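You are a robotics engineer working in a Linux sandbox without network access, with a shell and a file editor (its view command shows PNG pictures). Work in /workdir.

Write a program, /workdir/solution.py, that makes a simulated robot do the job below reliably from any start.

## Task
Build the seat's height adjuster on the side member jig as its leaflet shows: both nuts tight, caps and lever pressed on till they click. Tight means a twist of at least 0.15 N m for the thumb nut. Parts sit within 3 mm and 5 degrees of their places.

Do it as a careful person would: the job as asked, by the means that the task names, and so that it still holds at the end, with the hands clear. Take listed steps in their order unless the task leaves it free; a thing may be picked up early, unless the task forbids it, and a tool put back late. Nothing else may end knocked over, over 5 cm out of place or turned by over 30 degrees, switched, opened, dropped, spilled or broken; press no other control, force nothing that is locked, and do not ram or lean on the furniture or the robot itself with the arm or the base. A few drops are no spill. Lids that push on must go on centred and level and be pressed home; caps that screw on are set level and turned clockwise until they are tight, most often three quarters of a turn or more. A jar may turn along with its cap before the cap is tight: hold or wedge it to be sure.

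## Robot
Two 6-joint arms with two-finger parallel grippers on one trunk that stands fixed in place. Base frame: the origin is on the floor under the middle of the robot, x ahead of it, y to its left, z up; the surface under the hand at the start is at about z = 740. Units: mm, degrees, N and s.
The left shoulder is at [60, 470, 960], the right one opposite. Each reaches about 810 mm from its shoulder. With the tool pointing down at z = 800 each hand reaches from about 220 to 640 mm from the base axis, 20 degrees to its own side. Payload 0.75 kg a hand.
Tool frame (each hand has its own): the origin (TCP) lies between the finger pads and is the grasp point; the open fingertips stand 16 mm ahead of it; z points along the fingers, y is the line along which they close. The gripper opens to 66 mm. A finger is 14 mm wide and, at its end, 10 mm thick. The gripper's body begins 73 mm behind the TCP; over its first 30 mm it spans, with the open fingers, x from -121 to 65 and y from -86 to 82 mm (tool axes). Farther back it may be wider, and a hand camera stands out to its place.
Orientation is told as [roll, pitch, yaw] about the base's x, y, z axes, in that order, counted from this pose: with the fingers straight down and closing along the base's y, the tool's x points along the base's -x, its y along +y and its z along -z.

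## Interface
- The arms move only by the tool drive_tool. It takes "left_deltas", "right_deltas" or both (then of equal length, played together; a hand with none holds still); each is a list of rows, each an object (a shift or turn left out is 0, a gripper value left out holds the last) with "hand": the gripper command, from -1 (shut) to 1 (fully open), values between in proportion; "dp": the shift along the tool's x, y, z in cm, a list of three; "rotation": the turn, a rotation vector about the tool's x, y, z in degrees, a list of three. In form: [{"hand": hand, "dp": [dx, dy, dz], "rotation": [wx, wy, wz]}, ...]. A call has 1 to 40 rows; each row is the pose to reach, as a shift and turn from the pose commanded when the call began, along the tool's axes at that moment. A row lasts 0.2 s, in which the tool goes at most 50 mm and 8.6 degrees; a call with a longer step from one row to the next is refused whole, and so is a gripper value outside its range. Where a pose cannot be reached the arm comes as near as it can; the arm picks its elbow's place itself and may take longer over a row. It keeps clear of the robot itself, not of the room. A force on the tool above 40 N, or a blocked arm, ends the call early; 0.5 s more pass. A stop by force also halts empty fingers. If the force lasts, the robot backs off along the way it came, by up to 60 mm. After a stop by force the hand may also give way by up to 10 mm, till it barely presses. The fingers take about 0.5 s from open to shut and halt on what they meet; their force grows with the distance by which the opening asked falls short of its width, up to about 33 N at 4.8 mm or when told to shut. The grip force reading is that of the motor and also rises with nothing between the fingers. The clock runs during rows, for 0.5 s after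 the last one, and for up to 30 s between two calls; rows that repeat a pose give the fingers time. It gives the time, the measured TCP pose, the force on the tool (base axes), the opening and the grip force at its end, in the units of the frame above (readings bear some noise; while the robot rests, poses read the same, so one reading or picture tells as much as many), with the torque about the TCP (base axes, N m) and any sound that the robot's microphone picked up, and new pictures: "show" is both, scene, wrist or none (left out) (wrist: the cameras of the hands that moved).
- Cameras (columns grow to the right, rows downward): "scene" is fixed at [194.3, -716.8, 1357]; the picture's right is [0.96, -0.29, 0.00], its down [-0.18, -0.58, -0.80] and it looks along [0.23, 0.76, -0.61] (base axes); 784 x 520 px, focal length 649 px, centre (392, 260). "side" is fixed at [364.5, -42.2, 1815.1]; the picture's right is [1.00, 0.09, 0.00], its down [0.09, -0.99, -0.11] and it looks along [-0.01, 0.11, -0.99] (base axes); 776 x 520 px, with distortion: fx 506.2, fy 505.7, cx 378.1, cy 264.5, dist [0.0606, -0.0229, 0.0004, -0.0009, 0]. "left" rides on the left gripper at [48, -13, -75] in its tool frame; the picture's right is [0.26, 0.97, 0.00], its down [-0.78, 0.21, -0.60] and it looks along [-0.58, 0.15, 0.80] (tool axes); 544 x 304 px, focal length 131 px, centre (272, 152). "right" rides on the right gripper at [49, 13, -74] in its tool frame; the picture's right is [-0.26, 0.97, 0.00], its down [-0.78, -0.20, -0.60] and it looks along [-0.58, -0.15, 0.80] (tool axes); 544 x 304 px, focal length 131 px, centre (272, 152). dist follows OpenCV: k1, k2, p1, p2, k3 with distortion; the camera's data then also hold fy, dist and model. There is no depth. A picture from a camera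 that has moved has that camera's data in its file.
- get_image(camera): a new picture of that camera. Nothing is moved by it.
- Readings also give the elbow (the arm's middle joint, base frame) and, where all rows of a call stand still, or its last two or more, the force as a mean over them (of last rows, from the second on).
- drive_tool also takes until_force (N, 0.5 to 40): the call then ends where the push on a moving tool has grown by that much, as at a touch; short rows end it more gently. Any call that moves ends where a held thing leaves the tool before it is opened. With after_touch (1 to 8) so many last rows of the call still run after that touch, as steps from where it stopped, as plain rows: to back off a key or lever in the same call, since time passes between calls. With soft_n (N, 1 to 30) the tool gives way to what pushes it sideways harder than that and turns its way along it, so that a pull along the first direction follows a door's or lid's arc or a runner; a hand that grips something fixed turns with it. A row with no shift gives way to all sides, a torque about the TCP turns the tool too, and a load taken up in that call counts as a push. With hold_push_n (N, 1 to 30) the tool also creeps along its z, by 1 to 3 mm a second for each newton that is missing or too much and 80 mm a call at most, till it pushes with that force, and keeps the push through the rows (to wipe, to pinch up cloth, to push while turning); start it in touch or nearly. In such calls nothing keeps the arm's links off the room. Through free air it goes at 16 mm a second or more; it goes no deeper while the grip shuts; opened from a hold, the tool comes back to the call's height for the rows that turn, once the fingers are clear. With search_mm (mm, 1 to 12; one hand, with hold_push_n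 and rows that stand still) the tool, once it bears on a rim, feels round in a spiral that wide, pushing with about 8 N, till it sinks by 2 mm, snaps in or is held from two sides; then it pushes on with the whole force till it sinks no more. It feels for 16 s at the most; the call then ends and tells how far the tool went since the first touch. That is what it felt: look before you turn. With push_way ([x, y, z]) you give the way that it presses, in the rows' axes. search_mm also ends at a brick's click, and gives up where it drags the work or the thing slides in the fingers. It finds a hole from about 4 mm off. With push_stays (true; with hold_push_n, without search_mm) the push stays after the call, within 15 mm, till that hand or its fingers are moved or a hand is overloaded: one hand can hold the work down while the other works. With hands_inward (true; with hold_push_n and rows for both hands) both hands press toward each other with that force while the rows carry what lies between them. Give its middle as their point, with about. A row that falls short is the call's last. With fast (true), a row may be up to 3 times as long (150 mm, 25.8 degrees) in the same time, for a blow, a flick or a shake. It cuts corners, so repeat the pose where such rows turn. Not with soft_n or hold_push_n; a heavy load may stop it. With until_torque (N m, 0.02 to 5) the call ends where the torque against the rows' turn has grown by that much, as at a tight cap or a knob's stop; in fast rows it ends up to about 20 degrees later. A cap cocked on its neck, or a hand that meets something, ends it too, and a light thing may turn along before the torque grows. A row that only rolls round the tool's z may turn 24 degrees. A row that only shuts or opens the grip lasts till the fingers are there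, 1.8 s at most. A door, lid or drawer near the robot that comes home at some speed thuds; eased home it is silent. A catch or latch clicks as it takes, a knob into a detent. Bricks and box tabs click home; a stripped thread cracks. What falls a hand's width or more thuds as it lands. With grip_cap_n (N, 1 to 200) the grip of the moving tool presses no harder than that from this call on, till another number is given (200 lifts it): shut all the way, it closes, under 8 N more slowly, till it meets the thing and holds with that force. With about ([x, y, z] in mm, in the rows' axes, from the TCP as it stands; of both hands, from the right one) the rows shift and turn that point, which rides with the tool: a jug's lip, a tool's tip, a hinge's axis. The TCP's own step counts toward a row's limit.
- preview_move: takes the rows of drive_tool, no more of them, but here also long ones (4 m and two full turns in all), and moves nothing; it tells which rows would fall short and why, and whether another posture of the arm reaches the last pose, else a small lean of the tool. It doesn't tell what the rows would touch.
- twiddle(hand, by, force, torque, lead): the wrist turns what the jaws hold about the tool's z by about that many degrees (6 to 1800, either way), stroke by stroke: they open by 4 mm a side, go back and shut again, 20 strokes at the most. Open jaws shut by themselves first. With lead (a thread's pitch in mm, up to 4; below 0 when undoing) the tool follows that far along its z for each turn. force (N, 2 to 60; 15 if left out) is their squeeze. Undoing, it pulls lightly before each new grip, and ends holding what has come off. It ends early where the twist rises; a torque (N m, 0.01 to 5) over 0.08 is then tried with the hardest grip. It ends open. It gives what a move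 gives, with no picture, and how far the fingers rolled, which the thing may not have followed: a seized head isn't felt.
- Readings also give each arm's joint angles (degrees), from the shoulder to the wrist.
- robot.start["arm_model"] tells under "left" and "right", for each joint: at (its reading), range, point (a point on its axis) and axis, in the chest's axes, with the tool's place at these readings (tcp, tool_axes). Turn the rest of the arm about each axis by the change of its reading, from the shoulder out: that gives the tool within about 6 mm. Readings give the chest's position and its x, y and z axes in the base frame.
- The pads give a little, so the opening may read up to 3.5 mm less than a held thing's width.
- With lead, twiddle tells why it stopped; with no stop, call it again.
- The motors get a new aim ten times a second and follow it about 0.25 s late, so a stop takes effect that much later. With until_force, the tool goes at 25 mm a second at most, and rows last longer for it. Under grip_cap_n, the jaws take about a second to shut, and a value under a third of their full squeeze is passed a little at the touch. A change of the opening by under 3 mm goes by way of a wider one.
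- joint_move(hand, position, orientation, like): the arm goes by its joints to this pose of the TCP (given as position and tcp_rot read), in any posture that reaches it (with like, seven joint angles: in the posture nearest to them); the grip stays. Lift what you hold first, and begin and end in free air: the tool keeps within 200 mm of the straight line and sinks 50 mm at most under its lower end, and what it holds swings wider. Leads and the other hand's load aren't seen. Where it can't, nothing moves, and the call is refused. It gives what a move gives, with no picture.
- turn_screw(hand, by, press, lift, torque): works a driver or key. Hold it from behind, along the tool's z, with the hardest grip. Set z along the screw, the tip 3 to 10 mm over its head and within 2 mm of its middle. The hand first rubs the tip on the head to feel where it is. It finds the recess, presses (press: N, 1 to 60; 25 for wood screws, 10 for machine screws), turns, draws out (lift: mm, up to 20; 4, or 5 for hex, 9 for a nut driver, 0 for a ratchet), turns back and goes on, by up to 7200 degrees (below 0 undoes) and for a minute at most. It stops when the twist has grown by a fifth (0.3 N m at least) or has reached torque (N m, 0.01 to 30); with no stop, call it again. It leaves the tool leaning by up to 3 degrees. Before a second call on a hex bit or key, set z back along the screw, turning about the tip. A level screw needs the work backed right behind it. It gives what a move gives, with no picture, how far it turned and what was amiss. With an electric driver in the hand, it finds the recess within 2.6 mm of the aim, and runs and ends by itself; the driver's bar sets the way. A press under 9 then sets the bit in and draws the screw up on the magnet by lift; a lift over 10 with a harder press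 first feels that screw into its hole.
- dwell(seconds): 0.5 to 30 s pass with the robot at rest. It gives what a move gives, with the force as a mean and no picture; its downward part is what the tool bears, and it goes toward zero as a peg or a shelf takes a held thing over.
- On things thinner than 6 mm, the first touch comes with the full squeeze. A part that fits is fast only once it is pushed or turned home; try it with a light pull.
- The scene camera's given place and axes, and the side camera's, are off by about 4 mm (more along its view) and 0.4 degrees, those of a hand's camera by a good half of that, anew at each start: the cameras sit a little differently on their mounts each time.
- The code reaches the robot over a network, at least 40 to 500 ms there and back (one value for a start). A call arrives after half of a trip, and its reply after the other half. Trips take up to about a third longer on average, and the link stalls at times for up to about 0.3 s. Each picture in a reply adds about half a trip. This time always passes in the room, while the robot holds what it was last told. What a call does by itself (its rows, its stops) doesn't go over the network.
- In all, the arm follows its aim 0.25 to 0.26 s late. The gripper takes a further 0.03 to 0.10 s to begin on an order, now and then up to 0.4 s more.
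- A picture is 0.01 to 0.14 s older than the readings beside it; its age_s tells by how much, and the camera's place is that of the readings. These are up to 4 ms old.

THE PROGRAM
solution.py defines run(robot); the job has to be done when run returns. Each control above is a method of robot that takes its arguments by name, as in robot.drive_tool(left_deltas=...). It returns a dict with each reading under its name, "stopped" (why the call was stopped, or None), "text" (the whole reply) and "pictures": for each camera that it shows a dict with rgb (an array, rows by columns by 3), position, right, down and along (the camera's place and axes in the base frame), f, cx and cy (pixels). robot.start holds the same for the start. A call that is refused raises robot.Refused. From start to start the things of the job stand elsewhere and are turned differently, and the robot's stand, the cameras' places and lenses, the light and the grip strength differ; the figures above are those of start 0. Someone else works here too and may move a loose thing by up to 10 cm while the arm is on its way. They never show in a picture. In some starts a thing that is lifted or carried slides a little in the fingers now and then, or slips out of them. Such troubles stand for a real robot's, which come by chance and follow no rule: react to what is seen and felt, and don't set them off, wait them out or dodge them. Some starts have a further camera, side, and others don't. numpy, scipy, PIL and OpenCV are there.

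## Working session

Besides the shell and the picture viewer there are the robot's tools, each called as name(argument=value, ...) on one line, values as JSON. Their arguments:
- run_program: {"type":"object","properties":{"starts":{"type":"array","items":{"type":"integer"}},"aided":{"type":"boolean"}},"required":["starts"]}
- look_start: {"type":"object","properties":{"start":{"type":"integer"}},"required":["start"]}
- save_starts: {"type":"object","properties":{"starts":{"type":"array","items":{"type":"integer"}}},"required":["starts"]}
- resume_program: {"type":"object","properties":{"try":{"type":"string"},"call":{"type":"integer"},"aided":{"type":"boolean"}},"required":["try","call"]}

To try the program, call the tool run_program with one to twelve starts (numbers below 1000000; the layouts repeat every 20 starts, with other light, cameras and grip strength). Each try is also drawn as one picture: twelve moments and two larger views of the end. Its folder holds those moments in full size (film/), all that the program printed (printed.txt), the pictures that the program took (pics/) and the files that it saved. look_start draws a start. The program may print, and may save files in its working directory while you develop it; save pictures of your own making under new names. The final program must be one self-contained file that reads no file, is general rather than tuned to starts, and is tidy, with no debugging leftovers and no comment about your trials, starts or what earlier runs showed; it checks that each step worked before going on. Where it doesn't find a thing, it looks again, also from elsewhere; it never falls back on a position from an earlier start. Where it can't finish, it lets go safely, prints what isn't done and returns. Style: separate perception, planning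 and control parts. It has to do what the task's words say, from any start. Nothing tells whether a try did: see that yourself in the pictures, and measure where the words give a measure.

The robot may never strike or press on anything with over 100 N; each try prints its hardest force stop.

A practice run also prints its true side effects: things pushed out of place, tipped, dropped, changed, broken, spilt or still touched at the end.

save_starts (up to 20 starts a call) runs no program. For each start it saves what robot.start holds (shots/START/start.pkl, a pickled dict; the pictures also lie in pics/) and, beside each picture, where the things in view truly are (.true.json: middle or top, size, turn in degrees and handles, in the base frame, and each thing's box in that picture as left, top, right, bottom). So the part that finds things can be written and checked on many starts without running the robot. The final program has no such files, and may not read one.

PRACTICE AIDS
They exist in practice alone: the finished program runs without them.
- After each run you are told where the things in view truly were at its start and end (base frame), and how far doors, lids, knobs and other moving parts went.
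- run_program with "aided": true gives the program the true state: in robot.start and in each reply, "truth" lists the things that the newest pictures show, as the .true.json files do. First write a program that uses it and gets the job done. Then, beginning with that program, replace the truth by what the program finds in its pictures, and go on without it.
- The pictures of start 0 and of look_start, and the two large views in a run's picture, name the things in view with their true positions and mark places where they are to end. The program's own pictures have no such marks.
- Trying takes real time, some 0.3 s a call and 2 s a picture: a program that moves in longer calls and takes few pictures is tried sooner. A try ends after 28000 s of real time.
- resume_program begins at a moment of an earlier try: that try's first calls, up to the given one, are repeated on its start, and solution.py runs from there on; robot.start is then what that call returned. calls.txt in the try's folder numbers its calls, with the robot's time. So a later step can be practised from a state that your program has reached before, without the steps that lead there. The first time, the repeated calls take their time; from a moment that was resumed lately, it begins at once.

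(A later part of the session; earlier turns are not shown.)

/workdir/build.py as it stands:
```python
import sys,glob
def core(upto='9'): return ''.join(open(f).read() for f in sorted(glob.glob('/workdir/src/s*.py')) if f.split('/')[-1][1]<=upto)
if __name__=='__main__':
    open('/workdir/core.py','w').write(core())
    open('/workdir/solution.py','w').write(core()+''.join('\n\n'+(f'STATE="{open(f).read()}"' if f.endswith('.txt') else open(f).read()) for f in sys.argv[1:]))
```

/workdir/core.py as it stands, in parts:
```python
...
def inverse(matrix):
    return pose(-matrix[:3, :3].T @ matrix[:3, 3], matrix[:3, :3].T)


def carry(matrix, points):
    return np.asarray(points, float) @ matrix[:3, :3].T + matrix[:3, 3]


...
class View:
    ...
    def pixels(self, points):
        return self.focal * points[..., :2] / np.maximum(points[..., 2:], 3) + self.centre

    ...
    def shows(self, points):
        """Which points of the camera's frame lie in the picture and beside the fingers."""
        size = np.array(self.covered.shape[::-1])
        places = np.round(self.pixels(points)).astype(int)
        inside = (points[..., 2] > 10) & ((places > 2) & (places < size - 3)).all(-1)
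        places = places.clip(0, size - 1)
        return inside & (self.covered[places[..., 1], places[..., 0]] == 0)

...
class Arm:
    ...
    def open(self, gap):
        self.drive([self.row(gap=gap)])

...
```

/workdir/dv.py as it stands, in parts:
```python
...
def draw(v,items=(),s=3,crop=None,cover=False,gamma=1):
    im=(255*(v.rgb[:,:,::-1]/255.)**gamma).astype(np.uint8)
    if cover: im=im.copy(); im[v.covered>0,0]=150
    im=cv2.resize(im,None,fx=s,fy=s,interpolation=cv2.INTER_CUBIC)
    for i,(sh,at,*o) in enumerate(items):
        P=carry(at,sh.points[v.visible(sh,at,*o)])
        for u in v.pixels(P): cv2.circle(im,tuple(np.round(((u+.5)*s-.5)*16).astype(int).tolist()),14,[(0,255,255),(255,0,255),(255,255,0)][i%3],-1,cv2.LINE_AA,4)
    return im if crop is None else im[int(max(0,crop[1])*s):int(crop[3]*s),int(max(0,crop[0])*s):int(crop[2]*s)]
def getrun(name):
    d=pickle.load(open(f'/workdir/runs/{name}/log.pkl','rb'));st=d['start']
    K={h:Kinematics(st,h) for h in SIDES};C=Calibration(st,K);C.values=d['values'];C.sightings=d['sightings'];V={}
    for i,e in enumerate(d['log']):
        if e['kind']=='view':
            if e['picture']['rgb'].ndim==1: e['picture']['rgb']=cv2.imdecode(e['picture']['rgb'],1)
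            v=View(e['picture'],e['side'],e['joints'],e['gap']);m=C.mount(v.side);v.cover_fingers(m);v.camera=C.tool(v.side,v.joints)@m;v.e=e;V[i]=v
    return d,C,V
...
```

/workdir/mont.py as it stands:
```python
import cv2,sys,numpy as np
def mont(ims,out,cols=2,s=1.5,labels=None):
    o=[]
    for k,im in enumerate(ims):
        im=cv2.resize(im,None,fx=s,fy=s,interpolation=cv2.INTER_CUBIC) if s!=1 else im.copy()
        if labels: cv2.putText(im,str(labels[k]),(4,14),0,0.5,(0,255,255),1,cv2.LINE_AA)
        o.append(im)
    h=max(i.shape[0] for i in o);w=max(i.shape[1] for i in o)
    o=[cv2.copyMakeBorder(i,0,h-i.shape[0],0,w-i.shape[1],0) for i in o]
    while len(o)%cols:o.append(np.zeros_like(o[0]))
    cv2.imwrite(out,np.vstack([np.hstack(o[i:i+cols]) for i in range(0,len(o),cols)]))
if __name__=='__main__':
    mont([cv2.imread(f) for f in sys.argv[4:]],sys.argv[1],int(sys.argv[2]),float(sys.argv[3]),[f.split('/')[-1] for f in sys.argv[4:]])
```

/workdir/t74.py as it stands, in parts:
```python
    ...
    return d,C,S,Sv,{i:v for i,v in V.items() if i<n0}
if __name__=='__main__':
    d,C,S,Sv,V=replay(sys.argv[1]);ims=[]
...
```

run_program(starts=[500,501,503,504,507,509,510,512,515,517,518,519])

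```text
start 500: the program ran to its end; ended at 877 s after 430 calls; force stops 0; side effects: none; picture: runs/042_start500/film.png
truly, at the start (base frame, mm): pivot bush middle [364.0, 300.0, 745.0], turned 172.0 degrees; pivot bush middle [306.0, 289.0, 745.0], turned -123.0 degrees; front link middle [505.0, 277.0, 755.0], turned -79.0 degrees; toothed link middle [537.0, 100.0, 755.0], turned -79.0 degrees; ratchet unit middle [524.0, -85.0, 760.0], turned -94.0 degrees; retaining cap middle [277.0, 397.0, 747.0], turned 39.0 degrees; retaining cap middle [333.0, 370.0, 747.0], turned -93.0 degrees; retaining cap middle [380.0, 247.0, 747.0], turned 2.0 degrees; retaining cap middle [255.0, 311.0, 747.0], turned -93.0 degrees; thumb nut middle [398.0, -147.0, 748.0], turned -121.0 degrees; thumb nut middle [355.0, -314.0, 748.0], turned 51.0 degrees; height lever middle [569.0, -170.0, 748.0], turned -13.0 degrees; hub cap middle [317.0, -188.0, 747.0], turned -75.0 degrees; link pad middle [523.0, 182.0, 746.0], turned -79.0 degrees
truly, at the end (base frame, mm): pivot bush middle [363.0, 200.0, 755.0], turned -39.0 degrees; pivot bush middle [400.0, -25.0, 771.0], turned -31.0 degrees; front link middle [505.0, 277.0, 755.0], turned -79.0 degrees; toothed link middle [537.0, 100.0, 755.0], turned -79.0 degrees; ratchet unit middle [524.0, -85.0, 760.0], turned -94.0 degrees; retaining cap middle [334.0, 77.0, 762.0], turned -174.0 degrees; retaining cap middle [333.0, 370.0, 747.0], turned -93.0 degrees; retaining cap middle [400.0, -25.0, 783.0], turned 19.0 degrees; retaining cap middle [400.0, 175.0, 783.0], turned -108.0 degrees; thumb nut middle [398.0, -147.0, 748.0], turned -121.0 degrees; thumb nut middle [355.0, -314.0, 748.0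], turned 51.0 degrees; height lever middle [569.0, -170.0, 748.0], turned -13.0 degrees; hub cap middle [317.0, -188.0, 747.0], turned -75.0 degrees; knurled nut middle [545.0, -420.0, 748.0], turned 90.0 degrees; gearbox cover middle [549.0, -510.0, 748.0], turned -90.0 degrees; gear middle [380.0, -680.0, 754.0], turned 90.0 degrees
bush on the rear pivot: dropped on purpose
bush on the front pivot: no grasp takes the bush on the front pivot to its place
bush on the front pivot: no grasp takes the bush on the front pivot to its place
bush on the front pivot: no grasp takes the bush on the front pivot to its place
bush on the front pivot: no grasp takes the bush on the front pivot to its place
GAVE UP the bush on the front pivot was given up
cap on the rear pivot: dropped on purpose
cap on the front pivot: dropped on purpose
cap on the rear rail pin: dropped on purpose
GAVE UP a retaining cap is missing
The height adjuster is built.

start 501: the program ran to its end; ended at 558 s after 279 calls; force stops 0; side effects: none; picture: runs/042_start501/film.png
truly, at the start (base frame, mm): pivot bush middle [417.0, 341.0, 745.0], turned -165.0 degrees; pivot bush middle [482.0, 386.0, 745.0], turned 24.0 degrees; front link middle [617.0, 307.0, 755.0], turned -90.0 degrees; toothed link middle [617.0, 127.0, 755.0], turned -90.0 degrees; ratchet unit middle [529.0, -92.0, 760.0], turned -95.0 degrees; retaining cap middle [329.0, 363.0, 747.0], turned -148.0 degrees; retaining cap middle [335.0, 299.0, 747.0], turned -137.0 degrees; retaining cap middle [478.0, 302.0, 747.0], turned -151.0 degrees; retaining cap middle [364.0, 449.0, 747.0], turned -82.0 degrees; thumb nut middle [465.0, -242.0, 748.0], turned 85.0 degrees; thumb nut middle [394.0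, -60.0, 748.0], turned 17.0 degrees; height lever middle [396.0, -182.0, 748.0], turned -12.0 degrees; hub cap middle [348.0, -79.0, 747.0], turned 151.0 degrees; link pad middle [617.0, 210.0, 746.0], turned -90.0 degrees; knurled nut middle [595.0, -370.0, 748.0], turned 90.0 degrees
truly, at the end (base frame, mm): pivot bush middle [450.0, 225.0, 771.0], turned 179.0 degrees; pivot bush middle [450.0, 25.0, 771.0], turned -22.0 degrees; front link middle [617.0, 307.0, 755.0], turned -90.0 degrees; toothed link middle [617.0, 127.0, 755.0], turned -90.0 degrees; ratchet unit middle [529.0, -92.0, 760.0], turned -95.0 degrees; retaining cap middle [329.0, 363.0, 747.0], turned -148.0 degrees; retaining cap middle [385.0, 233.0, 757.0], turned 15.0 degrees; retaining cap middle [450.0, 25.0, 783.0], turned -151.0 degrees; retaining cap middle [364.0, 449.0, 747.0], turned -82.0 degrees; thumb nut middle [465.0, -242.0, 748.0], turned 85.0 degrees; thumb nut middle [394.0, -60.0, 748.0], turned 17.0 degrees; height lever middle [396.0, -182.0, 748.0], turned -12.0 degrees; hub cap middle [348.0, -79.0, 747.0], turned 151.0 degrees; gear middle [430.0, -630.0, 754.0], turned 90.0 degrees; stripped gear middle [506.0, -630.0, 754.0], turned 90.0 degrees; gearbox cover middle [599.0, -460.0, 748.0], turned -90.0 degrees
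bush on the rear pivot: dropped on purpose
bush on the front pivot: dropped on purpose
cap on the rear pivot: dropped on purpose
cap on the front pivot: dropped on purpose
GAVE UP a retaining cap is missing
The height adjuster is built.

start 503: the program ran to its end; ended at 772 s after 391 calls; force stops 0; side effects: none; picture: runs/042_start503/film.png
truly, at the start (base frame, mm): pivot bush middle [301.0, 160.0, 745.0], turned -123.0 degrees; pivot bush middle [540.0, 305.0, 745.0], turned 58.0 degrees; front link middle [591.0, 198.0, 755.0], turned -92.0 degrees; toothed link middle [581.0, 19.0, 755.0], turned -92.0 degrees; ratchet unit middle [591.0, -206.0, 760.0], turned -105.0 degrees; retaining cap middle [432.0, 283.0, 747.0], turned 2.0 degrees; retaining cap middle [409.0, 227.0, 747.0], turned -66.0 degrees; retaining cap middle [489.0, 212.0, 747.0], turned -87.0 degrees; retaining cap middle [361.0, 172.0, 747.0], turned -148.0 degrees; thumb nut middle [407.0, -356.0, 748.0], turned 166.0 degrees; thumb nut middle [318.0, -416.0, 748.0], turned 131.0 degrees; height lever middle [601.0, -323.0, 748.0], turned -172.0 degrees; hub cap middle [369.0, -309.0, 747.0], turned -3.0 degrees; link pad middle [586.0, 101.0, 746.0], turned -92.0 degrees; knurled nut middle [595.0, -520.0, 748.0], turned 90.0 degrees; gearbox cover middle [599.0, -610.0, 748.0], turned -90.0 degrees
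truly, at the end (base frame, mm): pivot bush middle [460.0, -68.0, 771.0], turned 137.0 degrees; pivot bush middle [451.0, -125.0, 771.0], turned -66.0 degrees; front link middle [591.0, 198.0, 755.0], turned -92.0 degrees; toothed link middle [581.0, 19.0, 755.0], turned -92.0 degrees; ratchet unit middle [591.0, -206.0, 760.0], turned -105.0 degrees; retaining cap middle [355.0, 45.0, 783.0], turned -74.0 degrees; retaining cap middle [355.0, -155.0, 783.0], turned -26.0 degrees; retaining cap middle [450.0, 75.0, 783.0], turned -100.0 degrees; retaining cap middle [450.0, -125.0, 783.0], turned 179.0 degrees; thumb nut middle [407.0, -356.0, 748.0], turned 166.0 degrees; thumb nut middle [318.0, -416.0, 748.0], turned 131.0 degrees; height lever middle [601.0, -323.0, 748.0], turned -172.0 degrees; hub cap middle [369.0, -309.0, 747.0], turned -3.0 degrees; knurled nut middle [595.0, -520.0, 748.0], turned 90.0 degrees; gearbox cover middle [599.0, -610.0, 748.0], turned -90.0 degrees; gear middle [430.0, -780.0, 754.0], turned 90.0 degrees
bush on the rear pivot: the pivot bush is not where it was
bush on the rear pivot: dropped on purpose
bush on the front pivot: no grasp takes the bush on the front pivot to its place
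bush on the front pivot: no grasp takes the bush on the front pivot to its place
bush on the front pivot: no grasp takes the bush on the front pivot to its place
bush on the front pivot: no grasp takes the bush on the front pivot to its place
GAVE UP the bush on the front pivot was given up
cap on the rear pivot: dropped on purpose
cap on the front pivot: the retaining cap is not where it was
cap on the front pivot: dropped on purpose
cap on the rear rail pin: dropped on purpose
cap on the front rail pin: dropped on purpose
The height adjuster is built.

start 504: the program ran to its end; ended at 544 s after 269 calls; force stops 0; side effects: none; picture: runs/042_start504/film.png
truly, at the start (base frame, mm): pivot bush middle [346.0, 144.0, 745.0], turned -152.0 degrees; pivot bush middle [315.0, -20.0, 745.0], turned -9.0 degrees; front link middle [571.0, 21.0, 755.0], turned -85.0 degrees; toothed link middle [586.0, -158.0, 755.0], turned -85.0 degrees; ratchet unit middle [591.0, -346.0, 760.0], turned 80.0 degrees; retaining cap middle [525.0, 152.0, 747.0], turned 94.0 degrees; retaining cap middle [366.0, 39.0, 747.0], turned -149.0 degrees; retaining cap middle [397.0, 131.0, 747.0], turned 19.0 degrees; retaining cap middle [325.0, 96.0, 747.0], turned 160.0 degrees; thumb nut middle [309.0, -106.0, 748.0], turned 40.0 degrees; thumb nut middle [362.0, -371.0, 748.0], turned -110.0 degrees; height lever middle [473.0, -496.0, 748.0], turned 14.0 degrees; hub cap middle [423.0, -392.0, 747.0], turned 177.0 degrees; link pad middle [580.0, -76.0, 746.0], turned -85.0 degrees
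truly, at the end (base frame, mm): pivot bush middle [450.0, -75.0, 771.0], turned 99.0 degrees; pivot bush middle [449.0, -275.0, 771.0], turned -140.0 degrees; front link middle [571.0, 21.0, 755.0], turned -85.0 degrees; toothed link middle [586.0, -158.0, 755.0], turned -85.0 degrees; ratchet unit middle [591.0, -346.0, 760.0], turned 80.0 degrees; retaining cap middle [525.0, 152.0, 747.0], turned 94.0 degrees; retaining cap middle [420.0, -161.0, 773.0], turned -169.0 degrees; retaining cap middle [397.0, 131.0, 747.0], turned 19.0 degrees; retaining cap middle [325.0, 96.0, 747.0], turned 160.0 degrees; thumb nut middle [309.0, -106.0, 748.0], turned 40.0 degrees; thumb nut middle [362.0, -371.0, 748.0], turned -110.0 degrees; height lever middle [473.0, -496.0, 748.0], turned 14.0 degrees; hub cap middle [423.0, -392.0, 747.0], turned 177.0 degrees; orange work shirt middle [567.0, 630.0, 742.0]; knurled nut middle [595.0, -670.0, 748.0], turned 90.0 degrees; gearbox cover middle [599.0, -760.0, 748.0], turned -90.0 degrees
bush on the rear pivot: something has come in the way of the pivot bush
bush on the rear pivot: dropped on purpose
bush on the front pivot: dropped on purpose
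cap on the rear pivot: dropped on purpose
GAVE UP a retaining cap is missing
The height adjuster is built.

start 507: the program ran to its end; ended at 619 s after 275 calls; force stops 0; side effects: lift clip3 on the floor; picture: runs/042_start507/film.png
truly, at the start (base frame, mm): pivot bush middle [312.0, 50.0, 745.0], turned 72.0 degrees; pivot bush middle [383.0, 308.0, 745.0], turned 155.0 degrees; front link middle [593.0, 338.0, 755.0], turned -87.0 degrees; toothed link middle [601.0, 159.0, 755.0], turned -87.0 degrees; ratchet unit middle [612.0, 11.0, 760.0], turned -102.0 degrees; retaining cap middle [427.0, 316.0, 747.0], turned -174.0 degrees; retaining cap middle [360.0, 425.0, 747.0], turned 88.0 degrees; retaining cap middle [330.0, 332.0, 747.0], turned 155.0 degrees; retaining cap middle [318.0, 177.0, 747.0], turned -153.0 degrees; thumb nut middle [356.0, -77.0, 748.0], turned -14.0 degrees; thumb nut middle [411.0, -123.0, 748.0], turned -55.0 degrees; height lever middle [621.0, -138.0, 748.0], turned 131.0 degrees; hub cap middle [398.0, -246.0, 747.0], turned -165.0 degrees; link pad middle [598.0, 242.0, 746.0], turned -87.0 degrees; height adjuster leaflet middle [794.0, 214.0, 873.0], turned -91.0 degrees
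truly, at the end (base frame, mm): pivot bush middle [450.0, 224.0, 771.0], turned 38.0 degrees; pivot bush middle [450.0, 25.0, 771.0], turned 90.0 degrees; front link middle [593.0, 338.0, 755.0], turned -87.0 degrees; toothed link middle [601.0, 159.0, 755.0], turned -87.0 degrees; ratchet unit middle [612.0, 11.0, 760.0], turned -102.0 degrees; retaining cap middle [427.0, 316.0, 747.0], turned -174.0 degrees; retaining cap middle [360.0, 425.0, 747.0], turned 88.0 degrees; retaining cap middle [330.0, 332.0, 747.0], turned 155.0 degrees; retaining cap middle [281.0, 177.0, 7.0], turned 28.0 degrees; thumb nut middle [356.0, -77.0, 748.0], turned -14.0 degrees; thumb nut middle [411.0, -123.0, 748.0], turned -55.0 degrees; height lever middle [621.0, -138.0, 748.0], turned 131.0 degrees; hub cap middle [398.0, -246.0, 747.0], turned -165.0 degrees; gear middle [430.0, -630.0, 754.0], turned 90.0 degrees; stripped gear middle [506.0, -630.0, 754.0], turned 90.0 degrees; gearbox cover middle [599.0, -460.0, 748.0], turned -90.0 degrees
bush on the rear pivot: dropped on purpose
bush on the front pivot: dropped on purpose
bush on the front pivot: the fingers missed the pivot bush
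bush on the front pivot: the pivot bush is not where it was
cap on the rear pivot: dropped on purpose
GAVE UP a retaining cap is missing
The height adjuster is built.

start 509: the program ran to its end; ended at 704 s after 352 calls; force stops 0; side effects: none; picture: runs/042_start509/film.png
truly, at the start (base frame, mm): pivot bush middle [245.0, -257.0, 745.0], turned 71.0 degrees; pivot bush middle [421.0, 58.0, 745.0], turned 179.0 degrees; front link middle [555.0, 72.0, 755.0], turned -90.0 degrees; toothed link middle [553.0, -107.0, 755.0], turned -90.0 degrees; ratchet unit middle [549.0, -258.0, 760.0], turned -76.0 degrees; retaining cap middle [348.0, 200.0, 747.0], turned -77.0 degrees; retaining cap middle [357.0, 67.0, 747.0], turned 4.0 degrees; retaining cap middle [257.0, -152.0, 747.0], turned -65.0 degrees; retaining cap middle [399.0, 157.0, 747.0], turned 35.0 degrees; thumb nut middle [270.0, -376.0, 748.0], turned 8.0 degrees; thumb nut middle [324.0, -325.0, 748.0], turned 20.0 degrees; height lever middle [503.0, -390.0, 748.0], turned 32.0 degrees; hub cap middle [363.0, -432.0, 747.0], turned 175.0 degrees; link pad middle [554.0, -25.0, 746.0], turned -90.0 degrees; knurled nut middle [545.0, -620.0, 748.0], turned 90.0 degrees
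truly, at the end (base frame, mm): pivot bush middle [400.0, -225.0, 771.0], turned 104.0 degrees; pivot bush middle [407.0, 5.0, 771.0], turned 179.0 degrees; front link middle [555.0, 72.0, 755.0], turned -90.0 degrees; toothed link middle [553.0, -107.0, 755.0], turned -90.0 degrees; ratchet unit middle [549.0, -258.0, 760.0], turned -76.0 degrees; retaining cap middle [305.0, -55.0, 783.0], turned -44.0 degrees; retaining cap middle [400.0, -25.0, 783.0], turned -10.0 degrees; retaining cap middle [400.0, -225.0, 783.0], turned -34.0 degrees; retaining cap middle [305.0, -255.0, 783.0], turned -12.0 degrees; thumb nut middle [270.0, -376.0, 748.0], turned 8.0 degrees; thumb nut middle [324.0, -325.0, 748.0], turned 20.0 degrees; height lever middle [503.0, -390.0, 748.0], turned 32.0 degrees; hub cap middle [363.0, -432.0, 747.0], turned 175.0 degrees; knurled nut middle [545.0, -620.0, 748.0], turned 90.0 degrees; orange work shirt middle [517.0, 680.0, 742.0]; gearbox cover middle [549.0, -710.0, 748.0], turned -90.0 degrees
bush on the rear pivot: dropped on purpose
bush on the front pivot: dropped on purpose
bush on the front pivot: no grasp takes the bush on the front pivot to its place
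bush on the front pivot: the pivot bush is not where it was
bush on the front pivot: no grasp takes the bush on the front pivot to its place
GAVE UP the bush on the front pivot was given up
cap on the rear pivot: dropped on purpose
cap on the front pivot: dropped on purpose
cap on the rear rail pin: dropped on purpose
cap on the front rail pin: dropped on purpose
cap on the front rail pin: the retaining cap is not where it was
The height adjuster is built.

start 510: the program ran to its end; ended at 645 s after 261 calls; force stops 0; side effects: none; picture: runs/042_start510/film.png
truly, at the start (base frame, mm): pivot bush middle [293.0, 217.0, 745.0], turned 139.0 degrees; pivot bush middle [363.0, 298.0, 745.0], turned -109.0 degrees; front link middle [540.0, 168.0, 755.0], turned -91.0 degrees; toothed link middle [536.0, -12.0, 755.0], turned -91.0 degrees; ratchet unit middle [550.0, -170.0, 760.0], turned -84.0 degrees; retaining cap middle [370.0, 227.0, 747.0], turned -63.0 degrees; retaining cap middle [303.0, 287.0, 747.0], turned -99.0 degrees; retaining cap middle [386.0, 148.0, 747.0], turned 124.0 degrees; retaining cap middle [274.0, 153.0, 747.0], turned -2.0 degrees; thumb nut middle [279.0, -296.0, 748.0], turned 32.0 degrees; thumb nut middle [356.0, -364.0, 748.0], turned 23.0 degrees; height lever middle [525.0, -355.0, 748.0], turned 111.0 degrees; hub cap middle [409.0, -314.0, 747.0], turned -115.0 degrees; link pad middle [539.0, 71.0, 746.0], turned -91.0 degrees
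truly, at the end (base frame, mm): pivot bush middle [400.0, 76.0, 771.0], turned 143.0 degrees; pivot bush middle [401.0, -125.0, 771.0], turned -61.0 degrees; front link middle [540.0, 168.0, 755.0], turned -91.0 degrees; toothed link middle [536.0, -12.0, 755.0], turned -91.0 degrees; ratchet unit middle [550.0, -170.0, 760.0], turned -84.0 degrees; retaining cap middle [370.0, 227.0, 747.0], turned -63.0 degrees; retaining cap middle [299.0, 317.0, 747.0], turned -98.0 degrees; retaining cap middle [383.0, -50.0, 773.0], turned 177.0 degrees; retaining cap middle [274.0, 153.0, 747.0], turned -2.0 degrees; thumb nut middle [279.0, -296.0, 748.0], turned 32.0 degrees; thumb nut middle [356.0, -364.0, 748.0], turned 23.0 degrees; height lever middle [525.0, -355.0, 748.0], turned 111.0 degrees; hub cap middle [409.0, -314.0, 747.0], turned -115.0 degrees; knurled nut middle [545.0, -520.0, 748.0], turned 90.0 degrees; gearbox cover middle [549.0, -610.0, 748.0], turned -90.0 degrees; gear middle [380.0, -780.0, 754.0], turned 90.0 degrees
bush on the rear pivot: dropped on purpose
bush on the front pivot: dropped on purpose
cap on the rear pivot: dropped on purpose
GAVE UP a retaining cap is missing
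The height adjuster is built.

start 512: the program ran to its end; ended at 729 s after 340 calls; force stops 0; side effects: none; picture: runs/042_start512/film.png
truly, at the start (base frame, mm): pivot bush middle [294.0, 201.0, 745.0], turned 8.0 degrees; pivot bush middle [265.0, -113.0, 745.0], turned 84.0 degrees; front link middle [501.0, 131.0, 755.0], turned -79.0 degrees; toothed link middle [535.0, -45.0, 755.0], turned -79.0 degrees; ratchet unit middle [548.0, -220.0, 760.0], turned -96.0 degrees; retaining cap middle [302.0, 138.0, 747.0], turned -103.0 degrees; retaining cap middle [289.0, 48.0, 747.0], turned 19.0 degrees; retaining cap middle [335.0, 50.0, 747.0], turned 104.0 degrees; retaining cap middle [368.0, 194.0, 747.0], turned -167.0 degrees; thumb nut middle [399.0, -531.0, 748.0], turned -75.0 degrees; thumb nut middle [341.0, -431.0, 748.0], turned 45.0 degrees; height lever middle [517.0, -337.0, 748.0], turned -24.0 degrees; hub cap middle [253.0, -323.0, 747.0], turned 29.0 degrees; link pad middle [520.0, 36.0, 746.0], turned -79.0 degrees
truly, at the end (base frame, mm): pivot bush middle [400.0, -25.0, 771.0], turned 113.0 degrees; pivot bush middle [399.0, -225.0, 771.0], turned 114.0 degrees; front link middle [501.0, 131.0, 755.0], turned -79.0 degrees; toothed link middle [535.0, -45.0, 755.0], turned -79.0 degrees; ratchet unit middle [548.0, -220.0, 760.0], turned -96.0 degrees; retaining cap middle [17.0, -168.0, 58.0], turned 165.0 degrees; retaining cap middle [400.0, -225.0, 783.0], turned 5.0 degrees; retaining cap middle [400.0, -25.0, 783.0], turned 106.0 degrees; retaining cap middle [368.0, 194.0, 747.0], turned -167.0 degrees; thumb nut middle [399.0, -531.0, 748.0], turned -75.0 degrees; thumb nut middle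 [341.0, -431.0, 748.0], turned 45.0 degrees; height lever middle [517.0, -337.0, 748.0], turned -24.0 degrees; hub cap middle [253.0, -323.0, 747.0], turned 29.0 degrees; knurled nut middle [545.0, -620.0, 748.0], turned 90.0 degrees; orange work shirt middle [517.0, 680.0, 742.0]; gearbox cover middle [549.0, -710.0, 748.0], turned -90.0 degrees
bush on the rear pivot: dropped on purpose
bush on the front pivot: dropped on purpose
cap on the rear pivot: dropped on purpose
cap on the front pivot: dropped on purpose
cap on the rear rail pin: dropped on purpose
GAVE UP a retaining cap is missing
The height adjuster is built.

start 515: the program ran to its end; ended at 610 s after 286 calls; force stops 0; side effects: none; picture: runs/042_start515/film.png
truly, at the start (base frame, mm): pivot bush middle [318.0, 170.0, 745.0], turned -65.0 degrees; pivot bush middle [317.0, 111.0, 745.0], turned 104.0 degrees; front link middle [613.0, 221.0, 755.0], turned -94.0 degrees; toothed link middle [598.0, 41.0, 755.0], turned -94.0 degrees; ratchet unit middle [604.0, -116.0, 760.0], turned -90.0 degrees; retaining cap middle [458.0, 336.0, 747.0], turned -44.0 degrees; retaining cap middle [380.0, 232.0, 747.0], turned -23.0 degrees; retaining cap middle [471.0, 190.0, 747.0], turned -85.0 degrees; retaining cap middle [310.0, 268.0, 747.0], turned -70.0 degrees; thumb nut middle [312.0, -139.0, 748.0], turned -67.0 degrees; thumb nut middle [335.0, -204.0, 748.0], turned 85.0 degrees; height lever middle [526.0, -212.0, 748.0], turned -17.0 degrees; hub cap middle [348.0, -287.0, 747.0], turned -107.0 degrees; link pad middle [605.0, 124.0, 746.0], turned -94.0 degrees
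truly, at the end (base frame, mm): pivot bush middle [346.0, 197.0, 745.0], turned 72.0 degrees; pivot bush middle [450.0, -75.0, 771.0], turned 28.0 degrees; front link middle [613.0, 221.0, 755.0], turned -94.0 degrees; toothed link middle [598.0, 41.0, 755.0], turned -94.0 degrees; ratchet unit middle [604.0, -116.0, 760.0], turned -90.0 degrees; retaining cap middle [594.0, 60.0, 757.0], turned -13.0 degrees; retaining cap middle [380.0, 232.0, 747.0], turned -23.0 degrees; retaining cap middle [471.0, 190.0, 747.0], turned -85.0 degrees; retaining cap middle [310.0, 268.0, 747.0], turned -70.0 degrees; thumb nut middle [312.0, -139.0, 748.0], turned -67.0 degrees; thumb nut middle [335.0, -204.0, 748.0], turned 85.0 degrees; height lever middle [526.0, -212.0, 748.0], turned -17.0 degrees; hub cap middle [348.0, -287.0, 747.0], turned -107.0 degrees; knurled nut middle [595.0, -470.0, 748.0], turned 90.0 degrees; gear middle [430.0, -730.0, 754.0], turned 90.0 degrees; gearbox cover middle [599.0, -560.0, 748.0], turned -90.0 degrees
bush on the rear pivot: dropped on purpose
bush on the front pivot: dropped on purpose
bush on the front pivot: the fingers missed the pivot bush
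bush on the front pivot: the fingers missed the pivot bush
bush on the front pivot: the fingers missed the pivot bush
GAVE UP the bush on the front pivot was given up
cap on the rear pivot: dropped on purpose
GAVE UP a retaining cap is missing
The height adjuster is built.

start 517: the program ran to its end; ended at 675 s after 319 calls; force stops 0; side effects: none; picture: runs/042_start517/film.png
truly, at the start (base frame, mm): pivot bush middle [289.0, 163.0, 745.0], turned 85.0 degrees; pivot bush middle [293.0, 115.0, 745.0], turned 91.0 degrees; front link middle [558.0, 79.0, 755.0], turned -88.0 degrees; toothed link middle [563.0, -100.0, 755.0], turned -88.0 degrees; ratchet unit middle [563.0, -257.0, 760.0], turned -106.0 degrees; retaining cap middle [387.0, 143.0, 747.0], turned 87.0 degrees; retaining cap middle [408.0, 73.0, 747.0], turned 39.0 degrees; retaining cap middle [462.0, 91.0, 747.0], turned 42.0 degrees; retaining cap middle [581.0, 192.0, 747.0], turned -82.0 degrees; thumb nut middle [263.0, -71.0, 748.0], turned -159.0 degrees; thumb nut middle [453.0, -511.0, 748.0], turned -69.0 degrees; height lever middle [498.0, -416.0, 748.0], turned -43.0 degrees; hub cap middle [288.0, -340.0, 747.0], turned -61.0 degrees; link pad middle [561.0, -18.0, 746.0], turned -88.0 degrees; height adjuster leaflet middle [737.0, -4.0, 873.0], turned -88.0 degrees
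truly, at the end (base frame, mm): pivot bush middle [400.0, -25.0, 771.0], turned -172.0 degrees; pivot bush middle [400.0, -225.0, 771.0], turned 68.0 degrees; front link middle [558.0, 79.0, 755.0], turned -88.0 degrees; toothed link middle [563.0, -100.0, 755.0], turned -88.0 degrees; ratchet unit middle [563.0, -257.0, 760.0], turned -106.0 degrees; retaining cap middle [400.0, -225.0, 783.0], turned 26.0 degrees; retaining cap middle [451.0, -119.0, 773.0], turned -45.0 degrees; retaining cap middle [400.0, -25.0, 783.0], turned 63.0 degrees; retaining cap middle [490.0, 139.0, 747.0], turned -63.0 degrees; thumb nut middle [263.0, -71.0, 748.0], turned -159.0 degrees; thumb nut middle [453.0, -511.0, 748.0], turned -69.0 degrees; height lever middle [498.0, -416.0, 748.0], turned -43.0 degrees; hub cap middle [288.0, -340.0, 747.0], turned -61.0 degrees; knurled nut middle [545.0, -620.0, 748.0], turned 90.0 degrees; orange work shirt middle [517.0, 680.0, 742.0]; gearbox cover middle [549.0, -710.0, 748.0], turned -90.0 degrees
bush on the rear pivot: dropped on purpose
bush on the front pivot: dropped on purpose
cap on the rear pivot: dropped on purpose
cap on the rear pivot: the retaining cap is not where it was
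cap on the front pivot: dropped on purpose
cap on the rear rail pin: the retaining cap is not where it was
cap on the rear rail pin: the retaining cap is not where it was
cap on the rear rail pin: the retaining cap is not where it was
cap on the rear rail pin: dropped on purpose
GAVE UP the cap on the rear rail pin was given up
The height adjuster is built.

start 518: the program ran to its end; ended at 823 s after 425 calls; force stops 0; side effects: lift bush0 on the floor; picture: runs/042_start518/film.png
truly, at the start (base frame, mm): pivot bush middle [476.0, 292.0, 745.0], turned -90.0 degrees; pivot bush middle [477.0, 235.0, 745.0], turned 90.0 degrees; front link middle [597.0, 259.0, 755.0], turned -85.0 degrees; toothed link middle [611.0, 80.0, 755.0], turned -85.0 degrees; ratchet unit middle [461.0, -365.0, 760.0], turned 174.0 degrees; retaining cap middle [389.0, 313.0, 747.0], turned -27.0 degrees; retaining cap middle [298.0, 47.0, 747.0], turned -38.0 degrees; retaining cap middle [527.0, -125.0, 747.0], turned -106.0 degrees; retaining cap middle [429.0, 199.0, 747.0], turned -156.0 degrees; thumb nut middle [650.0, -155.0, 748.0], turned -71.0 degrees; thumb nut middle [291.0, 0.0, 748.0], turned 103.0 degrees; height lever middle [454.0, -230.0, 748.0], turned 161.0 degrees; hub cap middle [336.0, -302.0, 747.0], turned 103.0 degrees
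truly, at the end (base frame, mm): pivot bush middle [768.0, 583.0, 5.0], turned 55.0 degrees; pivot bush middle [450.0, -75.0, 771.0], turned -162.0 degrees; front link middle [597.0, 259.0, 755.0], turned -85.0 degrees; toothed link middle [611.0, 80.0, 755.0], turned -85.0 degrees; ratchet unit middle [461.0, -365.0, 760.0], turned 174.0 degrees; retaining cap middle [441.0, 153.0, 773.0], turned -40.0 degrees; retaining cap middle [281.0, 32.0, 751.0], turned -116.0 degrees; retaining cap middle [450.0, -75.0, 783.0], turned -62.0 degrees; retaining cap middle [450.0, 125.0, 783.0], turned -156.0 degrees; thumb nut middle [650.0, -155.0, 748.0], turned -71.0 degrees; thumb nut middle [291.0, 0.0, 748.0], turned 103.0 degrees; height lever middle [454.0, -230.0, 748.0], turned 161.0 degrees; hub cap middle [336.0, -302.0, 747.0], turned 103.0 degrees; knurled nut middle [595.0, -470.0, 748.0], turned 90.0 degrees; gearbox cover middle [599.0, -560.0, 748.0], turned -90.0 degrees; gear middle [430.0, -730.0, 754.0], turned 90.0 degrees
bush on the rear pivot: dropped on purpose
bush on the front pivot: dropped on purpose
bush on the front pivot: the fingers missed the pivot bush
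bush on the front pivot: the fingers missed the pivot bush
bush on the front pivot: the left arm was stopped: stopped in row 5 (left hand): the held thing left the tool; the commanded pose is now the measured one
GAVE UP the bush on the front pivot was given up
cap on the rear pivot: dropped on purpose
cap on the rear pivot: the retaining cap is not where it was
cap on the front pivot: dropped on purpose
cap on the rear rail pin: the retaining cap is not where it was
cap on the rear rail pin: the fingers missed the retaining cap
cap on the rear rail pin: something has come in the way of the retaining cap
cap on the rear rail pin: the retaining cap is not where it was
GAVE UP the cap on the rear rail pin was given up
The height adjuster is built.

start 519: the program ran to its end; ended at 844 s after 463 calls; force stops 0; side effects: none; picture: runs/042_start519/film.png
truly, at the start (base frame, mm): pivot bush middle [429.0, 133.0, 745.0], turned 88.0 degrees; pivot bush middle [439.0, 277.0, 745.0], turned 111.0 degrees; front link middle [558.0, 178.0, 755.0], turned -92.0 degrees; toothed link middle [552.0, -1.0, 755.0], turned -92.0 degrees; ratchet unit middle [532.0, -144.0, 760.0], turned -75.0 degrees; retaining cap middle [512.0, 293.0, 747.0], turned -105.0 degrees; retaining cap middle [321.0, 175.0, 747.0], turned 168.0 degrees; retaining cap middle [273.0, 144.0, 747.0], turned -6.0 degrees; retaining cap middle [408.0, 212.0, 747.0], turned -160.0 degrees; thumb nut middle [269.0, -3.0, 748.0], turned 96.0 degrees; thumb nut middle [344.0, -438.0, 748.0], turned 4.0 degrees; height lever middle [446.0, -281.0, 748.0], turned 13.0 degrees; hub cap middle [281.0, -218.0, 747.0], turned 173.0 degrees; link pad middle [556.0, 81.0, 746.0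], turned -92.0 degrees; height adjuster leaflet middle [738.0, -48.0, 873.0], turned -85.0 degrees
truly, at the end (base frame, mm): pivot bush middle [400.0, -125.0, 771.0], turned 146.0 degrees; pivot bush middle [476.0, -26.0, 745.0], turned 71.0 degrees; front link middle [559.0, 179.0, 755.0], turned -92.0 degrees; toothed link middle [552.0, -1.0, 755.0], turned -92.0 degrees; ratchet unit middle [532.0, -144.0, 760.0], turned -75.0 degrees; retaining cap middle [305.0, -155.0, 783.0], turned 86.0 degrees; retaining cap middle [400.0, -125.0, 783.0], turned -73.0 degrees; retaining cap middle [400.0, 75.0, 783.0], turned -52.0 degrees; retaining cap middle [393.0, 102.0, 773.0], turned -122.0 degrees; thumb nut middle [269.0, -3.0, 748.0], turned 96.0 degrees; thumb nut middle [344.0, -438.0, 748.0], turned 4.0 degrees; height lever middle [446.0, -281.0, 748.0], turned 13.0 degrees; hub cap middle [281.0, -218.0, 747.0], turned 173.0 degrees; knurled nut middle [545.0, -520.0, 748.0], turned 90.0 degrees; gearbox cover middle [549.0, -610.0, 748.0], turned -90.0 degrees; gear middle [380.0, -780.0, 754.0], turned 90.0 degrees
bush on the rear pivot: dropped on purpose
bush on the front pivot: the pivot bush is not where it was
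bush on the front pivot: the fingers missed the pivot bush
bush on the front pivot: the pivot bush is not where it was
bush on the front pivot: no grasp takes the bush on the front pivot to its place
GAVE UP the bush on the front pivot was given up
cap on the rear pivot: dropped on purpose
cap on the front pivot: dropped on purpose
cap on the rear rail pin: dropped on purpose
cap on the front rail pin: no grasp takes the cap on the front rail pin to its place
cap on the front rail pin: the retaining cap is not where it was
cap on the front rail pin: the retaining cap is not where it was
cap on the front rail pin: the retaining cap is not where it was
GAVE UP the cap on the front rail pin was given up
The height adjuster is built.
```

```bash
cd /workdir; cat > t85.py <<'E'
from dv import *
CASES=[(500,'b',(363,200,755)),(503,'b',(460,-68,771)),(509,'b',(407,5,771)),(515,'b',(346,197,745)),(519,'b',(476,-26,745)),
(500,'c',(334,77,762)),(501,'c',(385,233,757)),(504,'c',(420,-161,773)),(510,'c',(383,-50,773)),(515,'c',(594,60,757)),(517,'c',(451,-119,773)),(518,'c',(281,32,751)),(518,'c',(441,153,773)),(519,'c',(393,102,773))]
if __name__=='__main__':
  rows=[]
  for s,k,p in CASES:
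    d,C,V=getrun(f'042_start{s}');p=np.array(p,float)
    notes=open(f'runs/042_start{s}/notes.txt').read().split('\n')
    drops=[int(l.split()[0]) for l in notes if ' DROP ' in l and ('bush' in l)==(k=='b')] or [0]
    vs=[(np.linalg.norm(v.camera[:3,3]-p),i) for i,v in V.items() if i>drops[-1] and v.shows(carry(inverse(v.camera),p[None]))[0]]
    pick=[i for _,i in sorted(vs)[:3]];ims=[]
    for i in pick:
        v=V[i];u=v.pixels(carry(inverse(v.camera),p[None]))[0];r=131*30/carry(inverse(v.camera),p)[2]
        im=cv2.resize(cv2.getRectSubPix(draw(v,[],1,gamma=.8),(int(2*r),int(2*r)),tuple(u)),(140,140),interpolation=cv2.INTER_CUBIC);cv2.putText(im,f'{s}:{i}',(2,12),0,.45,(0,255,0),1);ims.append(im)
    rows.append(np.hstack(ims+[np.zeros((140,140,3),np.uint8)]*(3-len(ims))))
  rows+=[0*rows[0]]*(-len(rows)%3)
  cv2.imwrite('v/a.png',np.vstack([np.hstack(rows[i:i+3]) for i in range(0,len(rows),3)]))
E
python3 t85.py; grep -h DROP runs/042*/notes.txt | awk '{print $4}' | sort | uniq -c
```

```text
     21 bush
     28 cap
```

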